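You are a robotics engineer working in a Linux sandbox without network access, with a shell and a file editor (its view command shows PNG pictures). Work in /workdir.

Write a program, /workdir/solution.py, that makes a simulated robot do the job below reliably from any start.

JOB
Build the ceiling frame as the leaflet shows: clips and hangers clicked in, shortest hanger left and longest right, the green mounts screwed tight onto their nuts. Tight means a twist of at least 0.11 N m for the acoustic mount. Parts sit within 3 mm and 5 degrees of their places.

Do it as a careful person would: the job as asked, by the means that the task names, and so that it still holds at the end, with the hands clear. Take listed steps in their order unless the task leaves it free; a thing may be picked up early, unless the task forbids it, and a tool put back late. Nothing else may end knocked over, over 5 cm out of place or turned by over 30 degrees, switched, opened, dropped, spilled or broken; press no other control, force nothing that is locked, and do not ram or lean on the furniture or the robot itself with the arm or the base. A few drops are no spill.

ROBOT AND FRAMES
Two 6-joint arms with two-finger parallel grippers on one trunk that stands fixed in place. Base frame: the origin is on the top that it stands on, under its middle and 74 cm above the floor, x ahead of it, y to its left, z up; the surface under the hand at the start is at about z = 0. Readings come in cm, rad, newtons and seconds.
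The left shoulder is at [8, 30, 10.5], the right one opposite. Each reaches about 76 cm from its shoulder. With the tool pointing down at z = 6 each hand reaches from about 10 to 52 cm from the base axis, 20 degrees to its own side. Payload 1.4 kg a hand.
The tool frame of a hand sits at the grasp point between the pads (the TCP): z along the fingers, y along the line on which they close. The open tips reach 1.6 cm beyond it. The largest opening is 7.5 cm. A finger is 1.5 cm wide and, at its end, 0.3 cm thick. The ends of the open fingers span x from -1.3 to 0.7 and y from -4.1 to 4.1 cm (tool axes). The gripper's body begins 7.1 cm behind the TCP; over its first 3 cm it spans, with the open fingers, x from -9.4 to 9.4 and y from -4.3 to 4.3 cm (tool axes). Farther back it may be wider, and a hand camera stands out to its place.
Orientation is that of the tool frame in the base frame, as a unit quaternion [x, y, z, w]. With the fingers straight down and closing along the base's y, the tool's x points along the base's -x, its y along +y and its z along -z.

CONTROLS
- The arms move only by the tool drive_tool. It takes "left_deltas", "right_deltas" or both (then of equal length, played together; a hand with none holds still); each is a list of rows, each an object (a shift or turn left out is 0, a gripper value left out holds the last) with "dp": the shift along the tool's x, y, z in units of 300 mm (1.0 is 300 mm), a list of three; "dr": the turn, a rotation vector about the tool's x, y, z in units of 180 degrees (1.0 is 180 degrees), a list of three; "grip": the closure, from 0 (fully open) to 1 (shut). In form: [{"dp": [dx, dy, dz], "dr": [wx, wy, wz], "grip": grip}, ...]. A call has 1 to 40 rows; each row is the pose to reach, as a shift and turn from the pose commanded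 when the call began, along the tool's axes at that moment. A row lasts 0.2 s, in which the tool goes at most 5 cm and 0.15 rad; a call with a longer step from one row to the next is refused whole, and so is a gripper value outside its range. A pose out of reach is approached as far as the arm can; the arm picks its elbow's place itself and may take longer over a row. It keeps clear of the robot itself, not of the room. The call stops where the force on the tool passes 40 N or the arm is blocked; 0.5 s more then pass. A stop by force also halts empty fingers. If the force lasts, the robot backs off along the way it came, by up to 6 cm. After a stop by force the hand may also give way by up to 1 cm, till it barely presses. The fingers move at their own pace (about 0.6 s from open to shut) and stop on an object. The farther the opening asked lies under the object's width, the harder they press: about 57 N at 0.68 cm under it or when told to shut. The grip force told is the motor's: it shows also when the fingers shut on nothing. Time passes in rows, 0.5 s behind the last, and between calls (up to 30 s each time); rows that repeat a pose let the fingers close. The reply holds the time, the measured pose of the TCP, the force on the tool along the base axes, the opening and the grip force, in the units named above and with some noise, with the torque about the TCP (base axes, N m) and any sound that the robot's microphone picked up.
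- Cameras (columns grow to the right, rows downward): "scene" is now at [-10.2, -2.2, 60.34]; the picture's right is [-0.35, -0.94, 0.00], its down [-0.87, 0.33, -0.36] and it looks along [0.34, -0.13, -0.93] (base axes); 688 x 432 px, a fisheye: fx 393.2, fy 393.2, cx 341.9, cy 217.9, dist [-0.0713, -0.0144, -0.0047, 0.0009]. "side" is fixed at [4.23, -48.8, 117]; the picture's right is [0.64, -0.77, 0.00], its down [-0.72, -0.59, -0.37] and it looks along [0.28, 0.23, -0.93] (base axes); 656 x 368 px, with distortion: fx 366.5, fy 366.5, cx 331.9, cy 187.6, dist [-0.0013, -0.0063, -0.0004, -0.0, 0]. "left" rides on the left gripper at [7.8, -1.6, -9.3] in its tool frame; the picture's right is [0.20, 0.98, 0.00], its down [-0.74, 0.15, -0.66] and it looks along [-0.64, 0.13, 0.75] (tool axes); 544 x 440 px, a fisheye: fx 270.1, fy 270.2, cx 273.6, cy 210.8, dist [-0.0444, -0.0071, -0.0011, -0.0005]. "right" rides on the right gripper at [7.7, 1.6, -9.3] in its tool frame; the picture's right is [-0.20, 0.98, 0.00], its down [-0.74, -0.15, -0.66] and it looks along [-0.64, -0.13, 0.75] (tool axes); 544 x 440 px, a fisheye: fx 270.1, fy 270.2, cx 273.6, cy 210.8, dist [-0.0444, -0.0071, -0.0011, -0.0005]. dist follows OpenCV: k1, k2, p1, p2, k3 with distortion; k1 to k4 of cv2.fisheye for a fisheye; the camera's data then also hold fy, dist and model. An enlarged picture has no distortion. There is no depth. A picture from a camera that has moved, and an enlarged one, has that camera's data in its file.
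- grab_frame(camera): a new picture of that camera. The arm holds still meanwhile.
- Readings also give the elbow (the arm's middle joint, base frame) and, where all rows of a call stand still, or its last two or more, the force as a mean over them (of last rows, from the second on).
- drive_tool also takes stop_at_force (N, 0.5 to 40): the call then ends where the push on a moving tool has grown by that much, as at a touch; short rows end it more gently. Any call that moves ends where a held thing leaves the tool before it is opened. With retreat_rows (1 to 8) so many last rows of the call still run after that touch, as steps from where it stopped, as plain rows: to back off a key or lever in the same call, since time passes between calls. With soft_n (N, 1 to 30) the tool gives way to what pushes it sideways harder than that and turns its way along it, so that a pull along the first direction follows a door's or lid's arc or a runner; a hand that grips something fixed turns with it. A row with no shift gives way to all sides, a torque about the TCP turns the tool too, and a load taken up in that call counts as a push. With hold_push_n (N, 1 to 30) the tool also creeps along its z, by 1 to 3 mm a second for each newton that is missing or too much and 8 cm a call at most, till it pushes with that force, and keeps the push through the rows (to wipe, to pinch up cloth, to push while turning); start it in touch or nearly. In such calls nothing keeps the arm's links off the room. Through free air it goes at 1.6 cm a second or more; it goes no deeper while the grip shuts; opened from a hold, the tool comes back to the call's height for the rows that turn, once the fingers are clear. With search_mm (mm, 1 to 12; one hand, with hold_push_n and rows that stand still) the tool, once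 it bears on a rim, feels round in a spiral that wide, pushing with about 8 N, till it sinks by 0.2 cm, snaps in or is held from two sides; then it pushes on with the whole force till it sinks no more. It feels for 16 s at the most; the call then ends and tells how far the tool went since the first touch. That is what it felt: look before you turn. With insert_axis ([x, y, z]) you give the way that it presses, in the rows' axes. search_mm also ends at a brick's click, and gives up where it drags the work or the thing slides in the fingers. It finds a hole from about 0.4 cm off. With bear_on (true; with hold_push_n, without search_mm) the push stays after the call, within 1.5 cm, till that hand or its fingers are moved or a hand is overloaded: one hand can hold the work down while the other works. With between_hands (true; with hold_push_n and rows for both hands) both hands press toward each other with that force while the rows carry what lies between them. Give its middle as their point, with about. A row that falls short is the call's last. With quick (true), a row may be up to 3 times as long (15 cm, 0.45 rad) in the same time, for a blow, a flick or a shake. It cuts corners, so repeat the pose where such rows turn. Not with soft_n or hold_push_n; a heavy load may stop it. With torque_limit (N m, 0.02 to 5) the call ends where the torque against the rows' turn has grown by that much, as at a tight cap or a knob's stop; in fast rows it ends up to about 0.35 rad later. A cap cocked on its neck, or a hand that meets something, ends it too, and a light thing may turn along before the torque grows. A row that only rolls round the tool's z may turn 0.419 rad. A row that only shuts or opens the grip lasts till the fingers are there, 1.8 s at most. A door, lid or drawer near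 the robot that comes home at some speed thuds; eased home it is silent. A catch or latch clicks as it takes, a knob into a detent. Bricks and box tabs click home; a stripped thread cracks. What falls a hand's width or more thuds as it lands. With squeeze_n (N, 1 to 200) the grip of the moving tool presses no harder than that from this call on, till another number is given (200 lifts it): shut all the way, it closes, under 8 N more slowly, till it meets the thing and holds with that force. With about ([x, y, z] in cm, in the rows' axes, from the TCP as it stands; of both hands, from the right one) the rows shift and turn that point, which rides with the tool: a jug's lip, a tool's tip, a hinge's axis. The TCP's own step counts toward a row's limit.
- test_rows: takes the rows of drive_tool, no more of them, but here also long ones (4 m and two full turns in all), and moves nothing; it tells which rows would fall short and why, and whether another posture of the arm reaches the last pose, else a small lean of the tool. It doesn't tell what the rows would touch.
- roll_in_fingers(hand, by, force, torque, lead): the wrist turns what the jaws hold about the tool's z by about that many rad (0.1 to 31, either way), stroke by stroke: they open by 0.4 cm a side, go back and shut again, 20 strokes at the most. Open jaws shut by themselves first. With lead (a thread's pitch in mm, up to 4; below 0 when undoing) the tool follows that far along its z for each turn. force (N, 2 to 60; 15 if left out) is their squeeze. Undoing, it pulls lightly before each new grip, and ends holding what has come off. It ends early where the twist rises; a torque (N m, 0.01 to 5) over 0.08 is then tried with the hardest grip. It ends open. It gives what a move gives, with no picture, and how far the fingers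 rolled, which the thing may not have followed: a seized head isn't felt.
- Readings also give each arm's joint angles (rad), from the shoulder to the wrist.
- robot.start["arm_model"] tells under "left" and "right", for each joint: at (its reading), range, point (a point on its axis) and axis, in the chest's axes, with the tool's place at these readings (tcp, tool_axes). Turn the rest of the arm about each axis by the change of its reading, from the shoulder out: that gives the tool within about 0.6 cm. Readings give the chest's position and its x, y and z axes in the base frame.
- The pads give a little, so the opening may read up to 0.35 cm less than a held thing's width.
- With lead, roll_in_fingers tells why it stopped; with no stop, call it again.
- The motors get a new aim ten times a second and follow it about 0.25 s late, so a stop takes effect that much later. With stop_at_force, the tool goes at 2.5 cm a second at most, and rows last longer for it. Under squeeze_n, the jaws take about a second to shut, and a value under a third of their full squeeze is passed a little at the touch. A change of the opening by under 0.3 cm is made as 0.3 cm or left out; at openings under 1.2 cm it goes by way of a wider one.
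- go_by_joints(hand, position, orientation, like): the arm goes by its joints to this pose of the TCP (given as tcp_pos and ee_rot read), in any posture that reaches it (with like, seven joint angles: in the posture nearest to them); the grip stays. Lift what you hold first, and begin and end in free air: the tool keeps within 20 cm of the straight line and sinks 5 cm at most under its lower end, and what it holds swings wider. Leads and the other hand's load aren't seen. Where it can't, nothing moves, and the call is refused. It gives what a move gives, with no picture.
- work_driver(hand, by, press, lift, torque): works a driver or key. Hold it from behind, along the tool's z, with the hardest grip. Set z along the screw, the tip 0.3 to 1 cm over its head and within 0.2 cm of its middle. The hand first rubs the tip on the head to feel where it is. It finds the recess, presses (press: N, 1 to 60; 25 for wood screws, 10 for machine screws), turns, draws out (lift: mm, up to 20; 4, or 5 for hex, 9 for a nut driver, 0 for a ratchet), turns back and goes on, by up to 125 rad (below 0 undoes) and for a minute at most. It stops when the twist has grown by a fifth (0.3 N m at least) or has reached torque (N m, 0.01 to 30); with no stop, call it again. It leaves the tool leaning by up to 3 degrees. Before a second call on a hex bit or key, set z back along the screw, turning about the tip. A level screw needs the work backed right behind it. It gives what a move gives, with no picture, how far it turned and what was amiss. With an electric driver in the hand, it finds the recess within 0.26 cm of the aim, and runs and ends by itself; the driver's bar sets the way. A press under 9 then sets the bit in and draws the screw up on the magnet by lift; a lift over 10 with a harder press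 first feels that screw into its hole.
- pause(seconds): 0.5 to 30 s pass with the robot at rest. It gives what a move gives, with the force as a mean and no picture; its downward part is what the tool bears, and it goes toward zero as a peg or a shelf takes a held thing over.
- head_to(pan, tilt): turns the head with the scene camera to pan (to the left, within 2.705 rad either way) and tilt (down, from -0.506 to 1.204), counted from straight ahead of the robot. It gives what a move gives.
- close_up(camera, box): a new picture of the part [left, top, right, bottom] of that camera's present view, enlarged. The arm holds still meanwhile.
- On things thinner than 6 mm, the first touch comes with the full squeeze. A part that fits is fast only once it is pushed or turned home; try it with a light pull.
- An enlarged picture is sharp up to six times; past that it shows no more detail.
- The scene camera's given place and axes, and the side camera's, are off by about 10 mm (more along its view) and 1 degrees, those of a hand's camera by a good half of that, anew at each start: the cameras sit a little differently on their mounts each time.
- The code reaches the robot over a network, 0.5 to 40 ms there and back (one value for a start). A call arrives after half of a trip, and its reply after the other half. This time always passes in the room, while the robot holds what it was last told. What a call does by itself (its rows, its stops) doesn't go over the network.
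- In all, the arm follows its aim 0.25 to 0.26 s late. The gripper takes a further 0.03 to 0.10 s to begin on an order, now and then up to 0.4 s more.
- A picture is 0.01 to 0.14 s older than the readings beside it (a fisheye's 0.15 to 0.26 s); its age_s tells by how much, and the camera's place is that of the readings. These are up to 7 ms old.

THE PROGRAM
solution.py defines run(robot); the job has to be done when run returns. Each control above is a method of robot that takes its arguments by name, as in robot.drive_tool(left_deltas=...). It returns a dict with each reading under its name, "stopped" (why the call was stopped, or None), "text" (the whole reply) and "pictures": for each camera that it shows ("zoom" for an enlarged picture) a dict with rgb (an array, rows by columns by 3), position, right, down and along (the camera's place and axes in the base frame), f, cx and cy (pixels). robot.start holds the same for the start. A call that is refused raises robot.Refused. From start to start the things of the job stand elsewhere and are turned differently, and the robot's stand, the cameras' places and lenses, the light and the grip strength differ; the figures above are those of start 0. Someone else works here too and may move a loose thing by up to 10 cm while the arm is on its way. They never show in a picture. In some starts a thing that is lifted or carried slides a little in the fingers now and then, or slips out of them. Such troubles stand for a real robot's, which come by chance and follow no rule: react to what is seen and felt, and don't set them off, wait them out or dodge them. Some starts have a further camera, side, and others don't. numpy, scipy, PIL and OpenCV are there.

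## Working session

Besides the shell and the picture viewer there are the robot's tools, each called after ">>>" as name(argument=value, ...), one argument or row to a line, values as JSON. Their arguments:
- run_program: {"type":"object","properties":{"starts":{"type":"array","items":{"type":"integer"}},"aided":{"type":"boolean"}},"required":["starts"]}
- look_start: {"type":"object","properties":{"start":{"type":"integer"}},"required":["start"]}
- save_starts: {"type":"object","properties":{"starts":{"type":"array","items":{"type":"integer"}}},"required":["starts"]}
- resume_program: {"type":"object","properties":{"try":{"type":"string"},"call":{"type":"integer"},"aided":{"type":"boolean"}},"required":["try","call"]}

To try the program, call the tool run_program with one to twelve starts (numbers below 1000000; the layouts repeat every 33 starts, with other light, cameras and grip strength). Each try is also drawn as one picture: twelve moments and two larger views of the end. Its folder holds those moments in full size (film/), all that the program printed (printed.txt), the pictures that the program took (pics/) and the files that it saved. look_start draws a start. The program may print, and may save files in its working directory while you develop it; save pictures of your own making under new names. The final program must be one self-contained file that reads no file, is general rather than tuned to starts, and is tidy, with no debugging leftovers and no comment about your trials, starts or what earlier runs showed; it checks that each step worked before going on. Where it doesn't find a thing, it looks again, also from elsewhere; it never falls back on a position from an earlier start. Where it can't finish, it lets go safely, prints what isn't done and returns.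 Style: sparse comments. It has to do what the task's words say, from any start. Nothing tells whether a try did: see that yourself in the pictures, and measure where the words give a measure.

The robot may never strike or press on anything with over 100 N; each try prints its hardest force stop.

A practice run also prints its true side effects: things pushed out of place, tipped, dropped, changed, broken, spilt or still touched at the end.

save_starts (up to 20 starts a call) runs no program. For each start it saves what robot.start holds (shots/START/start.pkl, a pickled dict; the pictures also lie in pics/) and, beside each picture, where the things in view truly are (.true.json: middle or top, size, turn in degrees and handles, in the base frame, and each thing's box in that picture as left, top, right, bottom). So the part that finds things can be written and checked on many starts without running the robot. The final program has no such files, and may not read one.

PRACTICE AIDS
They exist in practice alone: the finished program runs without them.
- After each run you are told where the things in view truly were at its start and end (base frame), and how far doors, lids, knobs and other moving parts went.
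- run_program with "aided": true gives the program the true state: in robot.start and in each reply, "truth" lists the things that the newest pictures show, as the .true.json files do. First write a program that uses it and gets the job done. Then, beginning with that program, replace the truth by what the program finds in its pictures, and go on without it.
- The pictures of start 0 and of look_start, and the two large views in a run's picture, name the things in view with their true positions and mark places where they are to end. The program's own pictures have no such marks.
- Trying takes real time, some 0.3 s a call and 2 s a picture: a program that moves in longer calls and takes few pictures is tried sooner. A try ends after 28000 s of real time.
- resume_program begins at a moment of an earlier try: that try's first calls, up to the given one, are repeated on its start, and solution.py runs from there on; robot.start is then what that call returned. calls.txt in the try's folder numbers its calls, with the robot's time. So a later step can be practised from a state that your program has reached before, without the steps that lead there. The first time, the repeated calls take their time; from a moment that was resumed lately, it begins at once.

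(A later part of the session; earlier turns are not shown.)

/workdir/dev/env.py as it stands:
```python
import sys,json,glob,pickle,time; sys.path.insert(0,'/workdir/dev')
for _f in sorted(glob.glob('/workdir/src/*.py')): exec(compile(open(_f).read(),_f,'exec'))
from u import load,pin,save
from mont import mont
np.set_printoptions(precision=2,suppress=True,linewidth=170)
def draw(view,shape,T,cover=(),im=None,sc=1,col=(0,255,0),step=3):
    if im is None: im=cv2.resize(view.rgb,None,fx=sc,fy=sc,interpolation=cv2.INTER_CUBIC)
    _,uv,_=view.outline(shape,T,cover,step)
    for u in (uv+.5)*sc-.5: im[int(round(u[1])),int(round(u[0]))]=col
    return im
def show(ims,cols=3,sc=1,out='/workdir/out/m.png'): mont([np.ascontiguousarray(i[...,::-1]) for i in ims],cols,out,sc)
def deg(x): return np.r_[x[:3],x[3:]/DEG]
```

```bash
cd /workdir; cat src/60_planning.py src/70_job.py
```

```text
# ---------------------------------------------------------------- planning

BACK = shift(z=-4)


def clearance(arm, q, obstacles, opening, held=None):
    """The least distance between the arm, with what it holds, and anything else."""
    middles, radii = arm.balls(q, opening, held)
    shoulder, elbow = (T[..., None, :3, 3] for T in arm.frames(q)[1:3])
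    offset, upper = middles[..., 6:, :] - shoulder, elbow - shoulder
    along = np.clip((offset * upper).sum(-1, keepdims=True) / 26.4 ** 2, 0, 1)
    own = (np.linalg.norm(offset - along * upper, axis=-1) - radii[6:] - 3.5).min(-1)
    return np.minimum(own, (np.minimum(middles[..., 2], obstacles.distance(middles)) - radii).min(-1))


def route(arm, goal, obstacles, opening, random):
    """Joint angles to pass through on a clear way to goal."""
    start = arm.q()
    ends = np.array([start, goal])
    room = clearance(arm, ends, obstacles, opening, arm.held)
    ends_at = arm.frames(ends)[-1][:, :3, 3]

    def clear(path):
        q = between(path, 0.03)
        away = np.linalg.norm(arm.frames(q)[-1][:, None, :3, 3] - ends_at, axis=-1)
        wanted = np.minimum((room + away / 5 - 0.2).min(1), 2.0)
        return all((clearance(arm, q[k::4], obstacles, opening, arm.held) >= wanted[k::4]).all()
                   for k in range(min(4, len(q))))

    for wildness in (0.0, 0.04, 0.08, 0.15, 0.3, 0.5, 0.8):
        paths = []
        for _ in range(60 if wildness else 1):
            vias = start + np.outer((random.uniform(0, 0.35), random.uniform(0.65, 1)), goal - start)
            vias += wildness * (random.normal(size=6) * 0.5 + random.normal(size=(2, 6)) * 0.5
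                                + [0, -1.0, 0, -0.6, 0, 0]) * [0.5, 1, 1, 1, 0.5, 1]
            paths.append([start, *np.clip(vias, LOW + 0.03, HIGH - 0.03), goal])
        for path in sorted(paths, key=lambda path: np.abs(np.diff(path, axis=0)).sum()):
            if clear(path):
                return path
    raise Trouble('no clear way for the arm')


def effort(arm, tools):
    """How awkward each tool pose is for the arm; infinite where it is out of reach or too near the table."""
    cost = np.full(tools.shape[:-2], np.inf)
    where = np.array(tools[..., 2, 2] < -0.3)
    v = arm.calibration.values
    q = joints(arm.base @ twist(v[:6]), tools[where]) - v[6:12]
    spare = np.minimum(room_in_joints(q), q[:, 2] - 0.17) - (0.015 if arm.held else 0.035)
    where[where.copy()] = spare > 0
    tools, q, spare = tools[where], q[spare > 0], spare[spare > 0]
    balls = hand_balls(5, arm.side)[[0, 1, 2, 3, -11, -10, -1, -9, -7, -6, -4]]
    middles = apply(tools, balls[:, :3])
    off_base = np.linalg.norm(middles[..., :2] - arm.base[:2, 3], axis=-1) - balls[:, 3] + 1.5 * (np.arange(11) < 7)
    cost[where] = (1.5 * (1 + tools[:, 2, 2]) + 0.02 / (spare + 0.02) + 2 * np.maximum(0.75 - q[:, 2], 0)
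                   + 0.2 * np.maximum(10 - off_base.min(-1), 0) ** 2
                   + np.where((middles[..., 2] - balls[:, 3]).min(-1) > 0.1, 0, np.inf))
    return cost


def opening_for(arm, tools, width, obstacles):
    """The widest of a few openings with which the hand has room in these poses, or None."""
    for opening in np.minimum(width + np.array([2.2, 1.6, 1.1]), 7.5):
        if clearance(arm, arm.solve(np.array(tools)), obstacles, opening).min() > 0.1:
            return opening


class Hop:
    """One carry of a part: by which arm, in which grasp, to which pose, and that in a rest or at a place."""

    def __init__(self, cost, part, arm, grasp, pose, rest, place=None):
        self.cost, self.part, self.arm, self.grasp = cost, part, arm, grasp
        self.pose, self.rest, self.place = pose, rest, place


def free_spots(table, part, obstacles, random, room):
    """Poses and rests on the table in which the part has room, many of them near where it is."""
    kind, spots = part.kind, []
    rests = kind.all_rests if part.fallen() else kind.rests
    for rest in rests:
        poses = turn('z', random.integers(24, size=4000) * 15 * DEG)
        poses[:, :2, 3] = random.uniform((8, -70), (56, 70), (4000, 2))
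        poses[::4, :2, 3] = random.normal(part.middle()[:2], 9, (1000, 2))
        poses = poses @ rest @ random.choice(kind.alike, 4000)
        feet = apply(poses, kind.balls[:, :3]) * [1, 1, 0]
        free = table.on_top(feet, 8).all(1) & (obstacles.distance(feet).min(1) > room)
        spots += [(pose, rest, None) for pose in poses[free][:(150 if kind is MOUNT else 300 if part.fallen() else 700)]]
    return spots


def plan(table, arms, part, random, regrasps, price):
    """The first hop of the best way to bring a part to a place of its kind, by way of the table if need be."""
    kind, obstacles, places = part.kind, table.obstacles(but=[part]), table.places_for(part)
    stops = [(part.pose, part.rest, None)]
    stops += free_spots(table, part, obstacles, random, 4 - price / 3) if regrasps else []
    spots = len(stops)
    stops += [(table.jig @ place @ alike, None, place) for place in places for alike in kind.alike[:2]]
    grasps = [grasp for grasp in (kind.all_grasps if part.fallen() else kind.grasps) if grasp.price <= price]
    grasps += [part.grasp] * part.held()
    holds = np.array([grasp.pose for grasp in grasps])
    holds[-1] = inv(part.in_hand) if part.held() else holds[-1]
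    tools = np.array([stop[0] for stop in stops])[:, None] @ holds
    above = tools @ BACK
    above[1:spots] = shift(z=2) @ tools[1:spots] @ shift(z=-1)
    above[spots:] = shift(z=kind.entry + 1.5) @ tools[spots:]
    cost = np.array([effort(arm, tools) + effort(arm, above) for arm in arms]) + [grasp.price for grasp in grasps]
    cost[:, spots:] *= [2 if grasp.final else np.inf for grasp in grasps]
    cost[:, np.outer([stop[1] is not part.rest for stop in stops], [grasp.rough for grasp in grasps])] = np.inf
    for a, arm in enumerate(arms):
        for tool in arm.failed:
            cost[a] += 2.0 * (np.abs(tools - tool) < [0.15, 0.15, 0.15, 1.5]).all((2, 3))
    checked = set()
    if part.held():
        first = [arm.held is part for arm in arms].index(True), 0, len(grasps) - 1
        cost[:, 0], cost[first] = np.inf, 0
        checked.add(first)

    def passes(a, p, g):
        if (a, p, g) not in checked:
            checked.add((a, p, g))
            way = tools[p, g], tools[p, g] @ shift(z=-1), above[p, g]
            if not opening_for(arms[a], way, grasps[g].width - 0.3 * (p >= spots), obstacles):
                cost[a, p, g] = np.inf
        return np.isfinite(cost[a, p, g])

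    for _ in range(600):
        ahead = [np.r_[np.full(spots, np.inf), np.zeros(len(stops) - spots)]]
        for _ in range(1 + regrasps):
            holding = (cost + ahead[-1][:, None])[:, 1:].min(1)
            ahead.append(np.minimum(ahead[0], 2.5 + (cost + holding[:, None]).min((0, 2))))
        total, p, hops = ahead[-1][0], 0, []
        if not np.isfinite(total):
            return None
        for remaining in ahead[-2::-1]:
            if p < spots:
                then = cost + remaining[:, None]
                then[:, 0] = np.inf
                a, g = np.unravel_index((cost[:, p] + then.min(1)).argmin(), holding.shape)
                hops.append((a, g, p, then[a, :, g].argmin()))
                p = hops[-1][3]
        if all([passes(a, p, g) and passes(a, to, g) for a, g, p, to in hops]):
            a, g, _, to = hops[0]
            return Hop(total, part, arms[a], grasps[g], *stops[to])
    return None


def next_hop(table, arms, parts, random):
    """The best hop for any of the parts; simple ways are tried first."""
    hops = []
    for regrasps, price, fair in ((0, 0.8, 6.5), (2, 0.8, 12), (4, 4, 0)):
        hops += [hop for part in parts if (hop := plan(table, arms, part, random, regrasps, price))]
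        if any(hop.cost < fair for hop in hops):
            break
    return min(hops, key=lambda hop: hop.cost, default=None)


def spot_aside(table, arm, random):
    """The handiest free pose and rest for the held part, or else those that it came from."""
    part, obstacles = arm.held, table.obstacles()
    spots = [(pose, rest) for pose, rest, _ in free_spots(table, part, obstacles, random, 3)
             if rest is part.rest or not part.grasp.rough]
    tools = np.reshape([pose for pose, _ in spots], (-1, 4, 4)) @ inv(part.in_hand)
    above = shift(z=2) @ tools @ shift(z=-1)
    cost = effort(arm, tools) + effort(arm, above)
    for i in np.argsort(cost)[:40]:
        if np.isfinite(cost[i]) and opening_for(arm, [tools[i], above[i]], part.width, obstacles):
            return spots[i]
    return part.pose, part.rest


def turning_range(arm, seat, obstacles):
    """The longest row of tool poses, clockwise, in which the arm can hold the mount that sits at seat."""
    best = []
    for lean in range(0, 49, 6):
        grasps = pinches((0, 0, 2.75), 3.8, range(180, -360, -6), [lean], 0.8)
        tools = shift(*seat[:3, 3]) @ np.array([grasp.pose for grasp in grasps])
        q = arm.solve(np.array([tools, shift(z=1.5) @ tools]))
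        free = ((room_in_joints(q) > 0.04) & (q[..., 2] > 0.25)).all(0) & (clearance(arm, q[0], obstacles, 5) > 0.6)
        ends = np.flatnonzero(np.diff(np.r_[0, free, 0])).reshape(-1, 2)
        for first, last in ends:
            if last - first > 1.1 * len(best):
                best = tools[first:last]
    return best
# ---------------------------------------------------------------- finding things and getting about

class Worker:
    def __init__(self, robot):
        self.link = Link(robot)
        self.head = Head(self.link)
        self.arms = [Arm(self.link, name) for name in ('left', 'right')]
        self.table = Table()
        self.random = np.random.default_rng(0)
        self.surveyed = False

    def other(self, arm):
        return self.arms[self.arms[0] is arm]

    def withdraw(self, arm):
        """Backs the hand off: upward or, with empty fingers, along them if that is clearer."""
        ways = [(4, 0), (3, 0.5)] + ([] if arm.held else [(3, 1.5), (2, 3), (0.3, 4)])
        tools = np.array([[shift(z=up * t) @ arm.tool() @ shift(z=-back * t) for t in (0.2, 0.5, 1)]
                          for up, back in ways])
        q = arm.solve(tools)
        room = clearance(arm, q, self.table.obstacles(), arm.read('grip_width'), arm.held).sum(1)
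        arm.go(tools[(room + 50 * np.minimum(room_in_joints(q).min(1), 0)).argmax(), -1], step=1.0)

    def travel(self, arm, goal, opening=None):
        obstacles = self.table.obstacles(arm=self.other(arm))
        widest = max(arm.read('grip_width'), opening or 0)
        if clearance(arm, arm.q(), obstacles, widest, arm.held) < 0.4:
            self.withdraw(arm)
        for _ in range(3):
            reply = arm.follow(route(arm, goal, obstacles, widest, self.random), opening=opening)
            if reply['stopped']:
                raise Trouble(f'the {arm.name} arm was stopped: {reply["stopped"]}')
            if gap(arm.read_tool(), chain(arm.base, goal)[-1])[0] < 2.0:
                return
        raise Trouble(f'the {arm.name} arm falls short')

    def tucked(self, arm):
        """Folded up over the table, in line with the head's sight where parts may lie beyond."""
        outward = self.table.jig is not None and arm.side * self.table.jig[1, 3] > -12
        return np.array([(1.0 if outward else 0.3) * arm.side, -0.3, 1.8, 1.3, 0, 0])

    def park(self, arm):
        if np.abs(arm.q() - self.tucked(arm)).max() > 0.1:
            self.travel(arm, self.tucked(arm))

    def arm_bodies(self):
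        return [(arm.silhouette(), np.eye(4)) for arm in self.arms]

    def find_jig(self):
        table = self.table
        for arm in self.arms:
            arm.follow([arm.q(), self.tucked(arm)])
        for y in (0, 25, -25, 45, -45):
            look = self.head.look_at(36, y, 200)
            scan = Scan(look.view, look.camera, (10, 65, y - 55, y + 55))
            for _, spot in scan.best(JIG, np.arange(-30, 31, 2) * DEG, 2):
                fit = look.find(JIG, spot, spread((1.5, 1.5, 0.02), (0.05, 0.05, 2)), self.arm_bodies(), 3)
                if fit.score > 0.45 and fit.count > 400:
                    table.jig = flat(*fit.world[:2, 3], heading(fit.world))
                    look.learn(fit, table.jig, FIXED)
                    look = self.head.look_at(table.jig[0, 3] + 25, table.jig[1, 3], 200)
                    self.learn_from_jig(look, self.arm_bodies())
                    behind = table.jig @ shift(17.2) @ turn('y', 32 * DEG)
                    table.leaflet = look.find(LEAFLET, behind, spread((0.5, 2, 0.5), 1.5), self.arm_bodies(), 4).world
                    return
        raise Trouble('the jig is not to be seen')

    def learn_from_jig(self, look, bodies=(), searches=1):
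        fit = look.find(self.table.frame, self.table.jig, FIXED, bodies, searches)
        good = fit.score > 0.36 and fit.count > 150 and fit.surprise < 8
        if good:
            look.learn(fit, self.table.jig, FIXED)
        return fit if good else None

    def viewpoints(self, arm, aim, near, far, swing=15):
        """Joint angles from which the hand camera sees aim past the fingers, the steepest view first."""
        yaw, out, aside, roll = self.random.uniform((-swing, -50, -30, -115), (swing, 15, 30, 115), (1500, 4)).T * DEG
        bearing = np.arctan2(*(aim - arm.base[:3, 3])[1::-1])
        tools = turn('z', bearing + yaw) @ turn('y', out) @ turn('x', aside) @ turn('z', roll) @ DOWN
        cameras = tools @ arm.mount @ turn('x', 10 * DEG)
        tools[:, :3, 3] = aim - cameras[:, :3, 2] * self.random.uniform(near, far, (1500, 1)) - cameras[:, :3, 3]
        q = arm.solve(tools)
        good = (room_in_joints(q) > 0.12) & (q[:, 2] > 0.4) & (tools[:, 2, 3] > 8) & (cameras[:, 2, 2] < -0.5)
        q = q[good][np.argsort(cameras[good, 2, 2])]
        return q[clearance(arm, q, self.table.obstacles(arm=self.other(arm)), 7.5) > 4] if len(q) else q

    def view(self, aim, near, far):
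        """Takes a hand to where its camera looks at aim; returns the arm, or None if neither gets there."""
        nearer_first = sorted(self.arms, key=lambda arm: -arm.side * aim[1])
        for (swing, farther), arm in itertools.product(((15, 0), (150, 6)), nearer_first):
            self.park(self.other(arm))
            q = self.viewpoints(arm, aim, near, far + farther, swing)[:20]
            if len(q):
                self.calibrate(arm)
                way = np.abs(q - arm.q()).sum(1)
                self.travel(arm, q[(way + 9 * (way < 0.7)).argmin()], 7.5)
                return arm

    def calibrate(self, arm):
        """Finds the hand camera's place from the fingers, and the arm's errors from views of the jig."""
        if arm.ready:
            return
        near = np.clip(apply(inv(self.table.jig), [arm.base[:3, 3]]), (0, -7, 2), (0, 7, 2))
        q = self.viewpoints(arm, apply(self.table.jig, near)[0], 24, 40)
        apart = np.abs(q - np.median(q, 0)).sum(1)
        apart, views, eyes = apart.max() - apart + 9, 0, []
        for _ in range(10):
            goal = q[apart.argmax()]
            apart = np.minimum(apart, np.abs(q - goal).sum(1))
            self.travel(arm, goal, 6.0)
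            if eyes is not None:
                eyes = None if arm.find_fingers(eyes) else eyes
            look = arm.look(apply(self.table.jig, JIG.starts))
            views += self.learn_from_jig(look, searches=4 if views < 3 else 2) is not None
            if views >= 5 and eyes is None:
                arm.ready = True
                return
        raise Trouble(f'the {arm.name} hand camera does not find its bearings')

    def missing(self):
        """The kinds of which fewer parts are known than the frame needs."""
        needed = [kind for step in STEPS for kind, _ in step]
        known = [part.kind for part in self.table.loose + self.table.fitted]
        return [kind for kind in dict.fromkeys(needed)
                if sum(k in kind.family for k in known) < sum(k in kind.family for k in needed)]

    def search(self, candidates, closer, arms=()):
        """Adds the missing parts among the candidates that a closer picture bears out."""
        table = self.table
        for first in candidates[:24]:
            if first.kind in self.missing() and not any(overlap(first, known) for known in table.loose):
                rivals = [part for part in candidates if part.kind in first.kind.family
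                          and np.linalg.norm(part.middle() - first.middle()) < 2.5][:4]
                look = closer(first.middle() + (first.corners() - first.middle()) * 1.3)
                fits = [(fit.score, part) for part in rivals
                        if (fit := recognise(look, part, [*arms, *table.bodies()], 0.3, 0.04))]
                for part in best_first(fits)[:1]:
                    if not any(overlap(part, known) for known in table.loose):
                        table.loose.append(part)

    def confirm(self):
        """Looks with the hand cameras at the parts that are vaguely known, and forgets what is not there."""
        table = self.table
        while vague := [part for part in table.loose if part.vague]:
            first = max(vague, key=lambda part: part.middle()[1])
            far = 24 if first.kind in CHANNELS else 18
            for _ in range(2):
                arm = self.view(first.middle(), far, far + 10)
                for part in vague if arm else ():
                    if part.vague and (part is first or arm.has_in_view(part)):
                        part.vague = not recognise(arm.look(part.corners(), 50), part, table.bodies(but=part), 0.6)
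                if not first.vague:
                    break
            else:
                table.loose.remove(first)

    def search_by_hand(self, hunt):
        table = self.table
        aim, on_jig = hunt.next_aim()
        if arm := self.view(aim, 24, 36):
            look = arm.look([aim], 130 if on_jig else 150)
            if on_jig:
                self.learn_from_jig(look, searches=2)
                candidates = spot_on_frame(look, table, self.missing())
            else:
                candidates = spot_parts(look, table, self.missing(), table.bodies(), hunt.every_way, aim)
            hunt.rule_out(look, table.bodies(), on_jig, 42, 0.4 if on_jig else 0.15)
            self.search(candidates, lambda points: arm.look(points, 50))
            self.confirm()

    def search_by_head(self, hunt, tiles):
        table = self.table
        for arm in self.arms:
            self.park(arm)
        for tile in tiles:
            if self.missing():
                look, arms = self.head.look_at(*tile), self.arm_bodies()
                if len(self.head.calibration.poses) < 6:
                    self.learn_from_jig(look, arms)
                hunt.rule_out(look, arms + table.bodies(), False, 100, 0.3)
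                self.search(spot_parts(look, table, self.missing(), arms + table.bodies(), hunt.every_way),
                            self.head.zoom, arms)
        self.confirm()

    def survey(self, near=None):
        """Looks over the table and the jig, from the place near outward, till no part is missing."""
        hunt, self.surveyed = Hunt(self.table, near, self.surveyed), True
        x, y = self.table.jig[:2, 3]
        tiles = [(x - 8, y)] + [(u, y + v) for v in (22, 48, -22, -48) for u in (18, 50)]
        if near is not None:
            tiles = [near[:2]] + sorted(tiles, key=lambda tile: np.linalg.norm(tile - near[:2]))
        self.confirm()
        for number in range(30):
            if self.missing() and number == (0 if near is None else 3):
                attempt(self.search_by_head, hunt, tiles)
            if self.missing():
                attempt(self.search_by_hand, hunt)
```

```bash
cd /workdir; cat src/80_skills.py; cat dev/debug.py dev/sim.py
```

```text
# ---------------------------------------------------------------- handling

GRIPPED = spread((0.25, 0.06, 0.25), (1.5, 3, 1.5))
PATIENCE = 36
TIGHT = 0.5  # N m as read; well over what is asked plus the wrist's own friction

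# Ways in for a part's lower end: outward, up, tilt in degrees
CLIP_WAY = [(0.35, 3.6, 6), (0.35, 3.5, 12), (0.35, 3.0, 12), (0.35, 2.6, 12), (0.35, 2.35, 12), (0, 2.35, 12),
            (-0.3, 2.35, 12), (-0.6, 2.35, 12), (-0.6, 2.35, 12), (-0.6, 2.25, 8), (-0.6, 2.1, 4),
            (-0.6, 1.9, 0), (-0.5, 1.5, 0), (-0.2, 1.1, 0), (0, 0.7, 0), (0, 0.4, 0)]
CHANNEL_WAY = [(-0.3, 1.7, 2), (-0.5, 1.6, 4), (-0.5, 1.6, 4), (-0.5, 1.2, 4), (-0.5, 0.8, 4), (-0.5, 0.45, 4),
               (-0.5, 0.45, 4), (-0.1, 0.45, 4), (0.3, 0.45, 4), (0.75, 0.45, 4), (0.75, 0.45, 4), (0.75, 0.45, 2.6),
               (0.75, 0.4, 1.3), (0.75, 0.3, 0), (0.75, 0.3, 0), (0.35, 0.3, 0), (0, 0.3, 0)]


class Builder(Worker):
    patience = PATIENCE

    def sight(self, arm, part):
        """Finds a loose part with the hand camera; returns its pose as the arm has to aim at it."""
        look, bodies = arm.look(part.corners(), 70), self.table.bodies(but=part)
        near, wide = (look.find(part.kind.shape, part.pose, part.doubt(far, 7 * far), bodies, searches)
                      for far, searches in ((0.4, 1), (1.1, 3)))
        fit = wide if wide.score > near.score + 0.03 else near
        if fit.score < part.kind.least - 0.04 or fit.count < 60 or fit.proof < -4:
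            raise Lost(part)
        part.lay(fit.world)
        part.vague = False
        return look.seen(fit)

    def look_at_held(self, arm, points=()):
        """Measures how the part sits in the fingers, in a picture that also takes in points."""
        part = arm.held
        look = arm.look(np.vstack([part.corners(arm.tool() @ part.in_hand), *points]), 70)
        fits = []
        for widening in (1, 12):
            fits.append(look.view.locate(part.kind.shape, inv(arm.eye()) @ part.in_hand,
                                         moved(GRIPPED * widening, inv(part.in_hand)), look.riders, 2 + widening // 4))
            if fits[0].score > 0.48:
                break
        fit = fits[-1] if fits[-1].score > fits[0].score + 0.04 else fits[0]
        if fit.score < 0.33:
            part.grasp = Grasp(part.grasp.pose, part.grasp.width, False, 2)
            raise Trouble(f'the {part.kind.name} is not seen in the fingers')
        part.in_hand = arm.eye() @ fit.pose
        look.riders.append((part.kind.shape, fit.pose, 0.1))
        return look

    def pick(self, arm, part, grasp):
        kind, tool = part.kind, part.pose @ grasp.pose
        opening = opening_for(arm, [tool, tool @ shift(z=-1), tool @ BACK], grasp.width, self.table.obstacles([part]))
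        self.travel(arm, arm.solve(tool @ BACK), opening)
        for back in (2, 0):
            seen = self.sight(arm, part)
            if np.greater(gap(tool, part.pose @ grasp.pose), (1.0, 8)).any():
                return
            there = arm.reach(seen @ grasp.pose @ shift(z=-back), step=0.7, within=0.15 + back / 10)
        if not there:
            raise Trouble(f'the fingers do not get to the {kind.name}')
        tool = arm.tool()
        width = arm.grip(0, squeeze_n=200)
        if width < 0.3 or abs(width - grasp.width + 0.1) > (1.5 if grasp.rough else 0.35):
            arm.grip(opening)
            raise Lost(part)
        part.in_hand, part.grasp, part.width, arm.held = inv(tool) @ seen, grasp, width, part
        part.in_hand[1, 3] -= apply(part.in_hand, [grasp.pose[:3, 3]])[0, 1]
        self.withdraw(arm)
        if not grasp.rough:
            self.look_at_held(arm)

    def let_go(self, arm, more):
        part = arm.release()
        arm.grip(min(arm.read('grip_width') + more, 7.5))
        part.vague = True
        self.withdraw(arm)

    def put_down(self, arm, pose, rest):
        part = arm.held
        self.travel(arm, arm.solve(shift(z=2) @ pose @ inv(part.in_hand) @ shift(z=-1)))
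        if not part.grasp.rough:
            self.look_at_held(arm)
        goal = pose @ inv(part.in_hand)
        arm.reach(shift(z=1.2) @ goal, within=0.5)
        arm.go(shift(z=0.6) @ goal, step=0.4)
        met = arm.feel_down(2.2)
        log('DOWN', met, (arm.tool() - goal)[:3, 3])
        part.rest = rest
        self.let_go(arm, 2.2)
        part.lay(part.pose)

    def find_frame(self, look):
        fit = look.find(self.table.frame, self.table.jig, FIXED, (), 2)
        if fit.score < 0.3 and fit.count > 60:
            raise Trouble('the jig is not seen from the hand')
        look.learn(fit, self.table.jig, FIXED)
        return fit.pose

    def aim(self, arm, place):
        """The tool pose, as the arm has to aim, that has the held part at its place in the jig."""
        part, table = arm.held, self.table
        look = self.look_at_held(arm, [part.corners(table.jig @ place)])
        frame = self.find_frame(look)
        if part.kind is MOUNT:
            hanger = min(table.fitted, key=lambda other: gap(other.place, place)[0] + 99 * (other.kind not in HANGERS))
            fit = look.view.locate(hanger.kind.shape, frame @ hanger.place, spread((0.15, 0.08, 0.04), 0.5), look.riders)
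            frame = fit.pose @ inv(hanger.place) if fit.score > 0.4 else frame
        goal = look.camera @ frame @ place @ inv(part.in_hand)
        if not np.isfinite(effort(arm, goal)):
            raise Trouble(f'the {part.kind.name} cannot be fitted as it is held')
        return goal

    def line_up(self, arm, place):
        """Brings the held part to just over its place; returns the tool pose that has it home."""
        part, entry = arm.held, arm.held.kind.entry
        self.travel(arm, arm.solve(shift(z=entry + 1.5) @ self.table.jig @ place @ inv(part.in_hand)))
        goal = self.aim(arm, place)
        for _ in range(4):
            arm.reach(shift(z=entry + 0.5) @ goal, step=0.7, within=0.07)
            goal = self.aim(arm, place)
            off = (arm.tool() @ part.in_hand - goal @ part.in_hand)[:3, 3]
            log('LINEUP', off, untwist(arm.tool() @ inv(goal))[3:] / DEG)
            if np.hypot(*off[:2]) < 0.15 and gap(arm.tool(), goal)[1] < 1.5:
                break
        return goal

    def hook_in(self, arm, goal, end, way):
        """Tilts the held part, lays its lower end against what it fits to, and rights it there."""
        held = arm.held.in_hand
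        ways = [np.array([goal @ held @ shift(s * (end + out), 0, up) @ turn('y', s * tilt * DEG)
                          @ shift(-s * end) @ inv(held) for out, up, tilt in way]) for s in SIDES]
        arm.trace(max(ways, key=lambda tools: min(room_in_joints(arm.solve(tools)).min(), 0.1)
                      + 0.01 * self.random.random()))

    def press_home(self, arm, snaps):
        """Pushes harder and harder till one more snap is heard."""
        q, force = arm.q(), 0
        while self.link.snaps == snaps and force < 42:
            force += 6
            if arm.push(q, force - 6, force)['stopped']:
                break
        else:
            arm.push(q, force, 0)
        log('PRESS', force, self.link.snaps > snaps)
        if self.link.snaps == snaps:
            raise Trouble(f'the {arm.held.kind.name} does not click in')

    def inspect(self, arm, part, place):
        """Checks that a part lies at its place; where it does not, notes how it lies."""
        table, home = self.table, self.table.jig @ place
        look = arm.look(part.corners(home), 90)
        riders = list(look.riders)
        look.riders.append((part.kind.shape, inv(look.camera) @ home, 0.1))
        frame = self.find_frame(look)
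        fit = look.view.locate(part.kind.shape, frame @ place, spread(0.3, 2), riders + [(table.frame, frame, 0)], 3)
        log('INSPECT', part.kind.name, '%.2f' % fit.score, fit.count, deg(untwist(inv(frame @ place) @ fit.pose)))
        if fit.score < 0.33:
            raise Lost(part)
        part.pose = table.jig @ inv(frame) @ fit.pose
        ends = [(s * part.kind.shape.high[0], 0, 1) for s in SIDES]
        if np.abs(apply(inv(home) @ part.pose, ends) - ends)[:, 1:].max() > 0.55:
            raise Trouble(f'the {part.kind.name} does not lie in its place')

    def seat(self, arm, turned):
        """Lowers the held part into its place and clicks it in if it clicks."""
        kind, snaps = arm.held.kind, self.link.snaps
        goal = self.line_up(arm, turned)
        if kind is CLIP:
            self.hook_in(arm, goal, 2.45, CLIP_WAY)
        elif kind in CHANNELS:
            self.hook_in(arm, goal, kind.shape.high[0], CHANNEL_WAY)
        else:
            arm.go(shift(z=1.1 if kind is MOUNT else 0.6) @ goal, step=0.3)
        arm.feel_down(2.0)
        log('SEATED', (arm.tool() - goal)[:3, 3])
        if kind is MOUNT and (arm.tool() - goal)[2, 3] > 0.7:
            arm.feel_round(goal)
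            log('SEARCHED', (arm.tool() - goal)[:3, 3])
        if (arm.tool() - goal)[2, 3] > (0.7 if kind is MOUNT else 0.45) and self.link.snaps == snaps:
            raise Trouble(f'the {kind.name} does not go in')
        if kind is CLIP or kind in HANGERS:
            self.press_home(arm, snaps)

    def fit(self, arm, pose, place):
        """Puts the held part into a place, which it is to fill in this pose."""
        part, turned = arm.held, inv(self.table.jig) @ pose
        try:
            self.seat(arm, turned)
        except Trouble as trouble:
            if part.kind is MOUNT and isinstance(trouble, Blocked):
                part.tried += [other for _, other in STEPS[-1] if other[2, 3] <= place[2, 3]]
            if arm.held:
                self.withdraw(arm)
            raise
        part.rest = None
        self.let_go(arm, 1.0)
        if part.kind in CHANNELS:
            self.inspect(arm, part, turned)
        self.table.fit_in(part, place)

    def find_on_rod(self, arm, part):
        """The axis of a mount as the arm has to aim at it, and the mount's height over its nut."""
        look = arm.look(part.corners(), 110)
        seat = self.find_frame(look) @ part.place
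        fit = look.view.locate(MOUNT.shape, seat @ shift(z=0.2), spread(0.15, (0.3, 0.3, 0.01)), look.riders)
        if fit.score < 0.3:
            raise Trouble('the mount is not seen on its rod')
        log('MOUNT', arm.name, '%.2f' % fit.score, (inv(seat) @ fit.pose)[:3, 3], 'eye', inv(seat)[:3, 3])
        return shift(*look.seen(fit)[:3, 3]), (inv(seat) @ fit.pose)[2, 3]

    def tighten(self, arm, axis):
        """Turns on in small steps; tells whether the twist got high enough."""
        for _ in range(20):
            arm.trace([axis @ turn('z', -1.5 * DEG) @ inv(axis) @ arm.tool()] * 4)
            if arm.read('wrist_torque')[2] > TIGHT:
                return True
        return False

    def screw_down(self, part):
        """Turns a mount down its rod, stroke by stroke, till it is tight or is found not to be on the thread."""
        table = self.table
        tools, arm = max(((turning_range(arm, part.pose, table.obstacles([part])), arm) for arm in self.arms),
                         key=lambda pair: len(pair[0]))
        if len(tools) < 6:
            raise Trouble('there is no room to turn the mount')
        self.prepare(arm)
        self.travel(arm, arm.solve(shift(z=1.5) @ tools[0] @ shift(z=-1.5)), 5.6)
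        axis, height = self.find_on_rod(arm, part)
        shorter = any(place[2, 3] < part.place[2, 3] for _, place in table.undone())
        if height < 0.24 and shorter and not part.turned and not any(place is part.place for place in part.tried):
            return table.take_out(part)
        tools = shift(*(axis - part.pose)[:3, 3] - (0, 0, 0.15)) @ tools
        arm.reach(tools[0], step=0.7, within=0.2)
        stiff, stiff_strokes = False, 0
        while not part.fast and part.turned < 7 * 360 and stiff_strokes < 8:
            if abs(arm.grip(0, squeeze_n=40 if stiff else 16) - 3.7) > 0.3:
                break
            if stiff:
                part.fast, stiff = self.tighten(arm, axis), False
                stiff_strokes += 1
            else:
                stiff = bool(arm.trace([*tools[1:], tools[-1]], torque_limit=0.15)['stopped'])
            at = gap(tools, arm.tool())[1].argmin()
            part.turned += 6 * at + 1
            arm.grip(4.9)
            if not part.fast:
                arm.trace([*tools[at::-1], tools[0]])
        log('TURNED', part.turned, part.fast)
        arm.grip(5.6, squeeze_n=200)
        self.withdraw(arm)
        if not part.fast:
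            if part.turned >= 7 * 360:
                table.take_out(part)
            raise Trouble('the mount does not get tight')

    def prepare(self, arm):
        """Clears the way for an arm and calibrates it; tells whether plans made for it before still hold."""
        ready = arm.ready
        self.park(self.other(arm))
        self.calibrate(arm)
        return ready

    def refind(self, part):
        part.lost, part.vague = False, True
        if part.rest is None:
            self.confirm()
        else:
            self.table.loose.remove(part)
        if part not in self.table.loose:
            self.survey(part.middle())

    def advance(self):
        """Does the next thing that the frame needs."""
        table = self.table
        for part in table.loose:
            if part.lost:
                return self.refind(part)
        for part in table.fitted:
            if not part.fast:
                return self.screw_down(part)
        kind = table.undone()[0][0]
        holder = next((arm for arm in self.arms if arm.held), None)
        parts = [holder.held] if holder else [part for part in table.loose if part.kind is kind]
        if not parts:
            for part in table.loose:
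                part.vague |= part.kind in kind.family
            self.patience -= PATIENCE // 3
            return self.survey()
        hop = next_hop(table, self.arms, [part for part in parts if part.rest is None] or parts, self.random)
        log('HOP', describe(hop))
        if hop is None and holder:
            return self.put_down(holder, *spot_aside(table, holder, self.random))
        if hop is None:
            parts[0].vague = True
            self.confirm()
            raise Trouble(f'no way is found to bring the {kind.name} to its place')
        try:
            if hop.place is not None and holder:
                self.fit(holder, hop.pose, hop.place)
            elif holder:
                self.put_down(holder, hop.pose, hop.rest)
            elif self.prepare(hop.arm):
                self.pick(hop.arm, hop.part, hop.grasp)
        except Trouble:
            hop.arm.failed.append((hop.pose if holder else hop.part.pose) @ hop.grasp.pose)
            raise

    def finish(self):
        """Sets down what is still held and takes the hands clear."""
        for arm in self.arms:
            if arm.held:
                attempt(self.put_down, arm, *spot_aside(self.table, arm, self.random))
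            attempt(self.park, arm)

    def build(self):
        self.find_jig()
        attempt(self.survey)
        while (left := len(self.table.undone())) and self.patience > 0:
            attempt(self.advance)
            self.patience = PATIENCE if len(self.table.undone()) < left else self.patience - 1
        self.finish()


def attempt(action, *arguments):
    try:
        action(*arguments)
    except Trouble as trouble:
        print('Setback:', trouble)


def run(robot):
    builder = Builder(robot)
    attempt(builder.build)
    undone = [kind.name for kind, _ in builder.table.undone()]
    print('Not done: ' + ', '.join(undone) if undone else 'The ceiling frame is built.')
# ---- development hooks (never part of the final program)
import pickle, sys, time, traceback
np.set_printoptions(precision=2, suppress=True, linewidth=200)
LOG = open('log.txt', 'w'); FITS = []; META = {}; STATE = {'n': 0, 'clock': 0, 'truth': None}
_print = print
def log(*a):
    _print('%4d %6.1f' % (STATE['n'], STATE['clock']), *a, file=LOG); LOG.flush()
def deg(x): return np.r_[x[:3], x[3:] / DEG]
def name_of(shape):
    for k in [LONG, SHORT, CLIP, MOUNT] + HANGERS:
        if k.shape is shape: return k.name
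    return 'leaflet' if shape is LEAFLET else 'frame' if len(shape.solids) > 30 else 'other%d' % len(shape.solids)
_call = Link.__call__
def call(self, name, **k):
    STATE['n'] += 1
    r = _call(self, name, **k); STATE['clock'] = r.get('clock', STATE['clock'])
    if 'truth' in r: STATE['truth'] = r['truth']
    if name not in ('close_up', 'head_to', 'pause'):
        h = k.get('hand') or ('left' if 'left_deltas' in k else 'right'); opts = {a: b for a, b in k.items() if 'deltas' not in a}
        extra = [l for l in r['text'].split('\n') if l.strip() and not l.startswith(('clock', 'left_', 'right_', 'chest', 'head', 'truth')) and 'joints allow' not in l and not (l.startswith('stops so far') and len(l) < 20)]
        log(' .', name[:5], h[0], len(k.get(h + '_deltas', ())), opts or '', np.array(r[h + '_tcp_pos']), 'F', np.array(r[h + '_wrist_force']), 'M', np.array(r[h + '_wrist_torque']), 'w', r[h + '_grip_width'], r[h + '_finger_force'], ' | '.join(extra)[:400])
    return r
Link.__call__ = call
_picture = Link.picture
def picture(self, camera, *a, **k):
    v = _picture(self, camera, *a, **k); v.n = STATE['n']; v.cam = camera
    cv2.imwrite('p%d.jpg' % v.n, v.rgb[..., ::-1], [1, 97]); META[v.n] = (v.f, v.centre, v.given); return v
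Link.picture = picture
_locate = View.locate
def locate(self, shape, prior, cov, cover=(), searches=2):
    f = _locate(self, shape, prior, cov, cover, searches); who = sys._getframe(2).f_code.co_name
    if who != 'spot_parts':
        log(' fit', self.cam, 'pic', self.n, name_of(shape), 's %.2f %.2f n %d p %.0f sur %.1f' % (f.score, f.plain, f.count, f.proof, f.surprise), deg(untwist(inv(prior) @ f.pose)))
        FITS.append((self.n, name_of(shape), f.score, self.outline(shape, f.pose, cover, 3)[1].astype('f2'), prior, cov, f.pose, f.information, [(c[0].solids if len(c[0].solids) < 30 else len(c[0].solids), c[1], c[2]) for c in cover] if self.cam != 'scene' else None))
    return f
View.locate = locate
def traced(cls, *names):
    for n in names:
        def wrap(fn, n=n):
            def g(self, *a, **k):
                log('>', n, *[getattr(x, 'name', None) or getattr(getattr(x, 'kind', None), 'name', '') for x in a])
                try: return fn(self, *a, **k)
                except Trouble as e: log('! trouble in', n, e); raise
            return g
        if hasattr(cls, n): setattr(cls, n, wrap(getattr(cls, n)))
traced(Worker, 'find_jig', 'survey', 'search_by_hand', 'search_by_head')
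def dump(w=None):
    pickle.dump(FITS, open('fits.pkl', 'wb')); pickle.dump(META, open('meta.pkl', 'wb'))

traced(Builder, 'pick', 'put_down', 'fit', 'screw_down')
def describe(hop):
    if hop is None: return 'none'
    T = hop.pose @ hop.grasp.pose; P = hop.part.pose @ hop.grasp.pose
    return '%s %s %s lean %.0f to %s lean %.0f w %.1f%s %s cost %.1f' % (hop.part.kind.name, hop.arm.name, hop.part.middle().round(1), np.arccos(-P[2, 2].clip(-1, 1)) / DEG, T[:3, 3].round(1), np.arccos(-T[2, 2].clip(-1, 1)) / DEG, hop.grasp.width, ' rough' * hop.grasp.rough, 'PLACE' if hop.place is not None else 'spot', hop.cost)
def print(*a, **k):
    log('PRINT', *a); _print('%d:' % STATE['n'], *a, **k)
_advance = Builder.advance
def advance(self):
    self.link('pause', seconds=0.5); checkpoint(self); _advance(self)
Builder.advance = advance
_survey = Worker.survey
def survey(self, *a):
    _survey(self, *a); log('KNOWN', ' '.join('%s(%.0f,%.0f)' % (p.kind.name[0] + p.kind.name.split()[-1][:2], *p.middle()[:2]) for p in self.table.loose), 'missing', [k.name for k in self.missing()])
Worker.survey = survey
_run = run
def run(robot):
    t0 = time.time()
    try: _run(robot)
    except Exception: _print('\n'.join(l[:160] for l in traceback.format_exc(limit=-4).split('\n') if '~~' not in l and '^^' not in l))
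    finally: dump(); _print('real %.0f s, cpu %.0f s' % (time.time() - t0, time.process_time()))
KINDS = [LONG, SHORT, CLIP, MOUNT] + HANGERS
def shared(w):
    return [w.link, JIG] + KINDS + [r for k in KINDS for r in k.rests] + [p for s in STEPS for _, p in s] + [w.head.calibration.model] + w.arms + [Part, Table, Shape, Hop, Grasp, JIG.telltale] + [r for k in KINDS for r in k.all_rests[len(k.rests):]]
def checkpoint(w, **more):
    S = shared(w)
    class P(pickle.Pickler):
        def persistent_id(self, o): return next((i for i, x in enumerate(S) if x is o), None)
    cal = lambda c: {k: v for k, v in c.__dict__.items() if k != 'model'}
    with open('cp_%d.pkl' % STATE['n'], 'wb') as f:
        P(f).dump(dict(table=w.table, head=cal(w.head.calibration), arms=[({k: v for k, v in a.__dict__.items() if k != 'calibration'}, cal(a.calibration)) for a in w.arms], more=more, lenses={k: {**v, 'rgb': v['rgb'].shape} for k, v in w.link.start['pictures'].items()}))
def restore(robot, folder, n):
    class R:
        start = pickle.load(open('/workdir/shots/0/start.pkl', 'rb')); Refused = robot.Refused
    w = Builder(R); S = shared(w)
    class U(pickle.Unpickler):
        def persistent_load(self, i): return S[i]
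    d = U(open('/workdir/runs/%s/cp_%d.pkl' % (folder, n), 'rb')).load()
    w.table = d['table']; w.head.calibration.__dict__.update(d['head'])
    for a, (own, cal) in zip(w.arms, d['arms']): a.__dict__.update(own); a.calibration.__dict__.update(cal)
    w.link.robot = robot; w.link.start = {'pictures': {k: {**v, 'rgb': np.zeros(v['rgb']) if isinstance(v['rgb'], tuple) else v['rgb']} for k, v in d['lenses'].items()}}; STATE['n'] = n
    w.link.readings = robot.start
    return w, d['more']
def truth_of(name):
    return [(t['centre'], t.get('yaw'), t.get('tilt')) for t in STATE['truth'] or [] if name in t['name']]
exec(open('/workdir/dev/env.py').read())
class FakeRobot:
    class Refused(Exception): pass
    def __init__(self,s): self.start=pickle.load(open(f'/workdir/shots/{s}/start.pkl','rb'))
NAMES={'long channel':LONG,'short channel':SHORT,'saddle clip':CLIP,'acoustic mount':MOUNT,**{k.name:k for k in HANGERS}}
def part_of(t):
    k=NAMES[t['name']]; rest=k.rests[0]
    return Part(k,rest,flat(*t['centre'][:2],t['yaw']*DEG)@rest)
def world(s):
    w=Worker(FakeRobot(s)); B=pickle.load(open('/workdir/out/boards.pkl','rb'))[s]
    w.table.jig=flat(36 if B[0,3]>32.5 else 30,B[1,3],heading(B)); w.table.leaflet=w.table.jig@shift(17.2)@turn('y',32*DEG)
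    w.table.loose=[part_of(t) for t in json.load(open(f'/workdir/shots/{s}/pics/000_scene.true.json'))['things']]
    for p in w.table.loose: p.vague=False
    for a in w.arms: a.ready=True
    return w
def resume(folder,n):
    import os; os.chdir('/tmp'); g=globals()
    if 'restore' not in g: exec(open('/workdir/dev/debug.py').read(),g)
    class R(FakeRobot):
        def pause(self,seconds): return {**self.start,'text':'','stopped':None}
    return restore(R(0),folder,n)
```

```bash
cd /workdir; cat /tmp/fitbody.py; echo ------; cat exp/t12.py; echo -----; awk '$1>=744 && $1<=850' runs/038_start41/log.txt | grep -v " fit " | cut -c1-330 | head -70
```

```text
exec(open('/workdir/dev/env.py').read())
from scipy.optimize import least_squares
good,bad,edge=pickle.load(open('/workdir/out/probe.pkl','rb')); base=shift(6,-30)
def seg(p,a,b):
    d=b-a; t=np.clip(((p-a)*d).sum(-1,keepdims=True)/(d*d).sum(-1,keepdims=True),0,1); return np.linalg.norm(p-a-t*d,axis=-1)
def prep(Q):
    F=chain(base,Q); return F
# own base
near=lambda Q:(Q[:,0]<0.75)&(np.linalg.norm(chain(base,Q)[-1][:,:2,3]-(6,-30),axis=1)<27)
G,E=prep(good[near(good)]),prep(edge[edge[:,0]<0.75]); print(len(G[0]),len(E[0]))
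def dist(x,F,K):
    b=x[:4*K].reshape(K,4); p=apply(F[-1],b[:,:3]); e=x[4*K:]
    d0=seg(p,np.array([6,-30,e[0]]),np.array([6,-30,e[1]]))-b[:,3]-4
    d1=seg(p,F[1][:,None,:3,3],F[2][:,None,:3,3])-b[:,3]-e[2]
    return np.concatenate([d0,d1],1)
rng=np.random.default_rng(0); best=None
for K in (2,3,4,6):
  best=None
  for t in range(5):
    x0=np.r_[(np.array([(0,0,-1,5),(8,1.6,-10,4),(-5,0,-8,6),(0,0,-12,5),(0,4,0,3),(0,-4,0,3)])[:K]+rng.normal(size=(K,4))*1.5*(t>0)).ravel(),0,10,3]
    r=least_squares(lambda x:np.r_[dist(x,E,K).min(1),np.minimum(dist(x,G,K).min(1),0),0.01*(x-x0)],x0,loss='soft_l1',f_scale=.5,max_nfev=60)
    if best is None or r.cost<best.cost: best=r
  x=best.x; d=dist(x,E,K); print(K,'cost %.1f'%best.cost,'edge sd %.2f'%d.min(1).std(),np.percentile(d.min(1),[2,50,98]),'good min',np.percentile(dist(x,G,K).min(1),[0,1]),np.bincount(d.argmin(1)));print(x[:4*K].reshape(K,4),x[4*K:])
------
def _run(robot):
    w = Builder(robot); arm = w.arms[1]; rng = np.random.default_rng(int(robot.start['right_tcp_pos'][2] * 100)); out = []
    def rows(poses):
        return [{'dp': (x[:3] / 30).tolist(), 'dr': (x[3:] / np.pi).tolist()} for x in untwist(inv(arm.read_tool()) @ poses)]
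    t0 = time.time()
    while len(out) < 1200 and time.time() - t0 < 400:
        mode = rng.integers(3)
        at = [rng.uniform((-4, -24, 1), (22, 22, 25)), rng.uniform((-4, -48, 1), (24, -12, 12)), rng.uniform((-4, -20, 1), (16, 20, 8))][mode]
        tool = shift(*at) @ turn('z', rng.uniform(0, 6.28)) @ turn('y', rng.uniform(0, 0.9)) @ turn('z', rng.uniform(0, 6.28)) @ DOWN
        q = joints(arm.base, tool)
        if room_in_joints(q) < 0.05 or q[2] < 0.2: continue
        via = q.copy(); via[1] = max(q[1], 0.3); via[2] = min(q[2], 1.3); via[3] = min(q[3], 0.6)
        if rng.random() < 0.5: via[0] = q[0] * 0.3
        path = np.vstack([np.linspace(arm.q(), via, 7)[1:], np.linspace(via, q, 31)[1:]])
        try: r = robot.test_rows(right_deltas=rows(chain(arm.base, path)[-1]))
        except robot.Refused as e: continue
        out.append((path, r['text']))
    pickle.dump(out, open('probe.pkl', 'wb')); print(len(out))
-----
 744 1062.2 HOP clip right [ 3.  -9.9  1.5] lean 12 to [18.7  0.9  3.2] lean 12 w 5.4 spot cost 5.8
 745 1065.5  . drive l 11  [18.74 49.74 13.42] F [1.5 0.6 0.6] M [-0.05  0.06 -0.01] w 6.29 0.0 
 745 1065.5 > pick right clip 
 745 1065.5 ! trouble in pick no clear way for the arm
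 745 1065.5 PRINT Setback: no clear way for the arm
 746 1067.8 HOP clip right [ 3.  -9.9  1.5] lean 12 to [18.1 -4.9  3.2] lean 12 w 5.4 spot cost 7.8
 746 1067.8 > pick right clip 
 746 1067.8 ! trouble in pick no clear way for the arm
 746 1067.8 PRINT Setback: no clear way for the arm
 747 1071.1 HOP clip right [ 3.  -9.9  1.5] lean 12 to [19.8 -1.8  3.2] lean 12 w 5.4 spot cost 9.8
 747 1071.1 > pick right clip 
 747 1071.1 ! trouble in pick no clear way for the arm
 747 1071.1 PRINT Setback: no clear way for the arm
 748 1074.6 HOP clip right [ 3.  -9.9  1.5] lean 12 to [18.9 -0.2  3.2] lean 12 w 5.4 spot cost 11.8
 748 1074.6 > pick right clip 
 748 1074.6 ! trouble in pick no clear way for the arm
 748 1074.6 PRINT Setback: no clear way for the arm
 749 1077.9 HOP clip right [ 3.  -9.9  1.5] lean 12 to [18.6 -2.1  3.2] lean 12 w 5.4 spot cost 13.8
 749 1077.9 > pick right clip 
 749 1077.9 ! trouble in pick no clear way for the arm
 749 1077.9 PRINT Setback: no clear way for the arm
 750 1082.8 HOP clip right [ 3.  -9.9  1.5] lean 44 to [23.2 -0.4  3.2] lean 44 w 5.4 rough spot cost 14.1
 750 1082.8 > pick right clip 
 751 1088.7  . drive r 14  [  1.67 -14.39   7.3 ] F [-0.4 -0.2  1.1] M [ 0.02  0.   -0.01] w 6.47 0.1 
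 753 1090.7  . drive r 5  [  1.8  -13.38   6.23] F [-1.5 -0.7  1.9] M [-0.03 -0.05 -0.03] w 6.47 0.0 right hand out of reach, approached as far as the arm can: row 4 (row 4: the arm would meet the robot's body; short by 0.8 cm and 0.0 rad)
 755 1092.0  . drive r 6  [  1.81 -13.38   6.22] F [-0.7 -0.1  1.5] M [-0.02 -0.04 -0.03] w 6.47 0.2 right hand out of reach, approached as far as the arm can: row 1 (row 1: the arm would meet the robot's body; short by 0.7 cm and 0.0 rad)
 755 1092.0 ! trouble in pick the fingers do not get to the clip
 755 1092.0 PRINT Setback: the fingers do not get to the clip
 756 1093.0 HOP clip right [ 3.2 -9.9  1.5] lean 12 to [18.1 -0.2  3.2] lean 12 w 5.4 spot cost 15.8
 756 1093.0 > pick right clip 
 757 1097.5  . drive r 6  [  1.51 -14.7    9.69] F [ 0.1  0.3 -2. ] M [0.02 0.   0.  ] w 6.47 0.0 
 757 1097.5 ! trouble in pick no clear way for the arm
 757 1097.5 PRINT Setback: no clear way for the arm
 758 1099.8 HOP clip right [ 3.2 -9.9  1.5] lean 44 to [15.6 11.1  3.2] lean 44 w 5.4 rough spot cost 16.1
 758 1099.8 > pick right clip 
 759 1103.5  . drive r 1  [  1.62 -14.67   7.21] F [2.3 0.1 1.3] M [-0.02  0.02  0.04] w 6.47 0.0 
 761 1105.5  . drive r 5  [  2.19 -13.18   6.17] F [-0.7 -0.9  1.1] M [-0.01  0.   -0.04] w 6.47 0.1 right hand out of reach, approached as far as the arm can: row 4 (row 4: the arm would meet the robot's body; short by 0.7 cm and 0.0 rad)
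 763 1106.8  . drive r 6  [  2.19 -13.18   6.16] F [-0.6 -0.7  1.5] M [-0.07 -0.01 -0.04] w 6.47 0.1 right hand out of reach, approached as far as the arm can: row 1 (row 1: the arm would meet the robot's body; short by 0.6 cm and 0.0 rad)
 763 1106.8 ! trouble in pick the fingers do not get to the clip
 763 1106.8 PRINT Setback: the fingers do not get to the clip
 764 1107.8 HOP clip right [ 3.2 -9.9  1.5] lean 12 to [19.8 -1.7  3.2] lean 12 w 5.4 spot cost 17.8
 764 1107.8 > pick right clip 
 764 1107.8 ! trouble in pick no clear way for the arm
 764 1107.8 PRINT Setback: no clear way for the arm
 765 1113.1 HOP clip right [ 3.2 -9.9  1.5] lean 44 to [13.4 10.   3.2] lean 44 w 5.4 rough spot cost 18.2
 765 1113.1 > pick right clip 
 766 1116.6  . drive r 1  [  1.72 -14.32   6.74] F [-0.5  1.2  1.2] M [ 0.06 -0.05  0.01] w 6.47 0.2 
 768 1118.1  . drive r 4  [  1.95 -14.08   6.65] F [-0.7 -1.1  0.6] M [-0.01  0.01 -0.03] w 6.47 0.0 right hand out of reach, approached as far as the arm can: row 2 (row 2: the arm would meet the robot's body; short by 0.7 cm and 0.017 rad)
 770 1119.4  . drive r 7  [  1.95 -14.09   6.64] F [-0.3 -0.4  0.7] M [-0.05 -0.04  0.  ] w 6.47 0.0 right hand out of reach, approached as far as the arm can: row 1 (row 1: the arm would meet the robot's body; short by 0.5 cm and 0.0 rad)
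 770 1119.4 ! trouble in pick the fingers do not get to the clip
 770 1119.4 PRINT Setback: the fingers do not get to the clip
 771 1120.4 HOP clip right [  3.2 -10.    1.5] lean 54 to [15.7  9.7  3.5] lean 54 w 4.2 spot cost 8.1
 771 1120.4 > pick right clip 
 771 1120.4 ! trouble in pick no clear way for the arm
 771 1120.4 PRINT Setback: no clear way for the arm
 772 1123.5 HOP clip right [  3.2 -10.    1.5] lean 54 to [13.5 13.2  3.5] lean 54 w 4.2 spot cost 10.1
 772 1123.5 > pick right clip 
 772 1123.5 ! trouble in pick no clear way for the arm
 772 1123.5 PRINT Setback: no clear way for the arm
 773 1126.5 HOP clip right [  3.2 -10.    1.5] lean 54 to [14.7  8.9  3.5] lean 54 w 4.2 spot cost 12.1
 773 1126.5 > pick right clip 
 773 1126.5 ! trouble in pick no clear way for the arm
 773 1126.5 PRINT Setback: no clear way for the arm
 774 1131.0 HOP clip right [  3.2 -10.    1.5] lean 54 to [15.9  8.2  3.5] lean 54 w 4.2 spot cost 14.1
 774 1131.0 > pick right clip 
 774 1131.0 ! trouble in pick no clear way for the arm
 774 1131.0 PRINT Setback: no clear way for the arm
 775 1136.0 HOP clip right [  3.2 -10.    1.5] lean 54 to [16.  16.8  3.5] lean 54 w 4.2 spot cost 16.1
 775 1136.0 > pick right clip 
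 775 1136.0 ! trouble in pick no clear way for the arm
```

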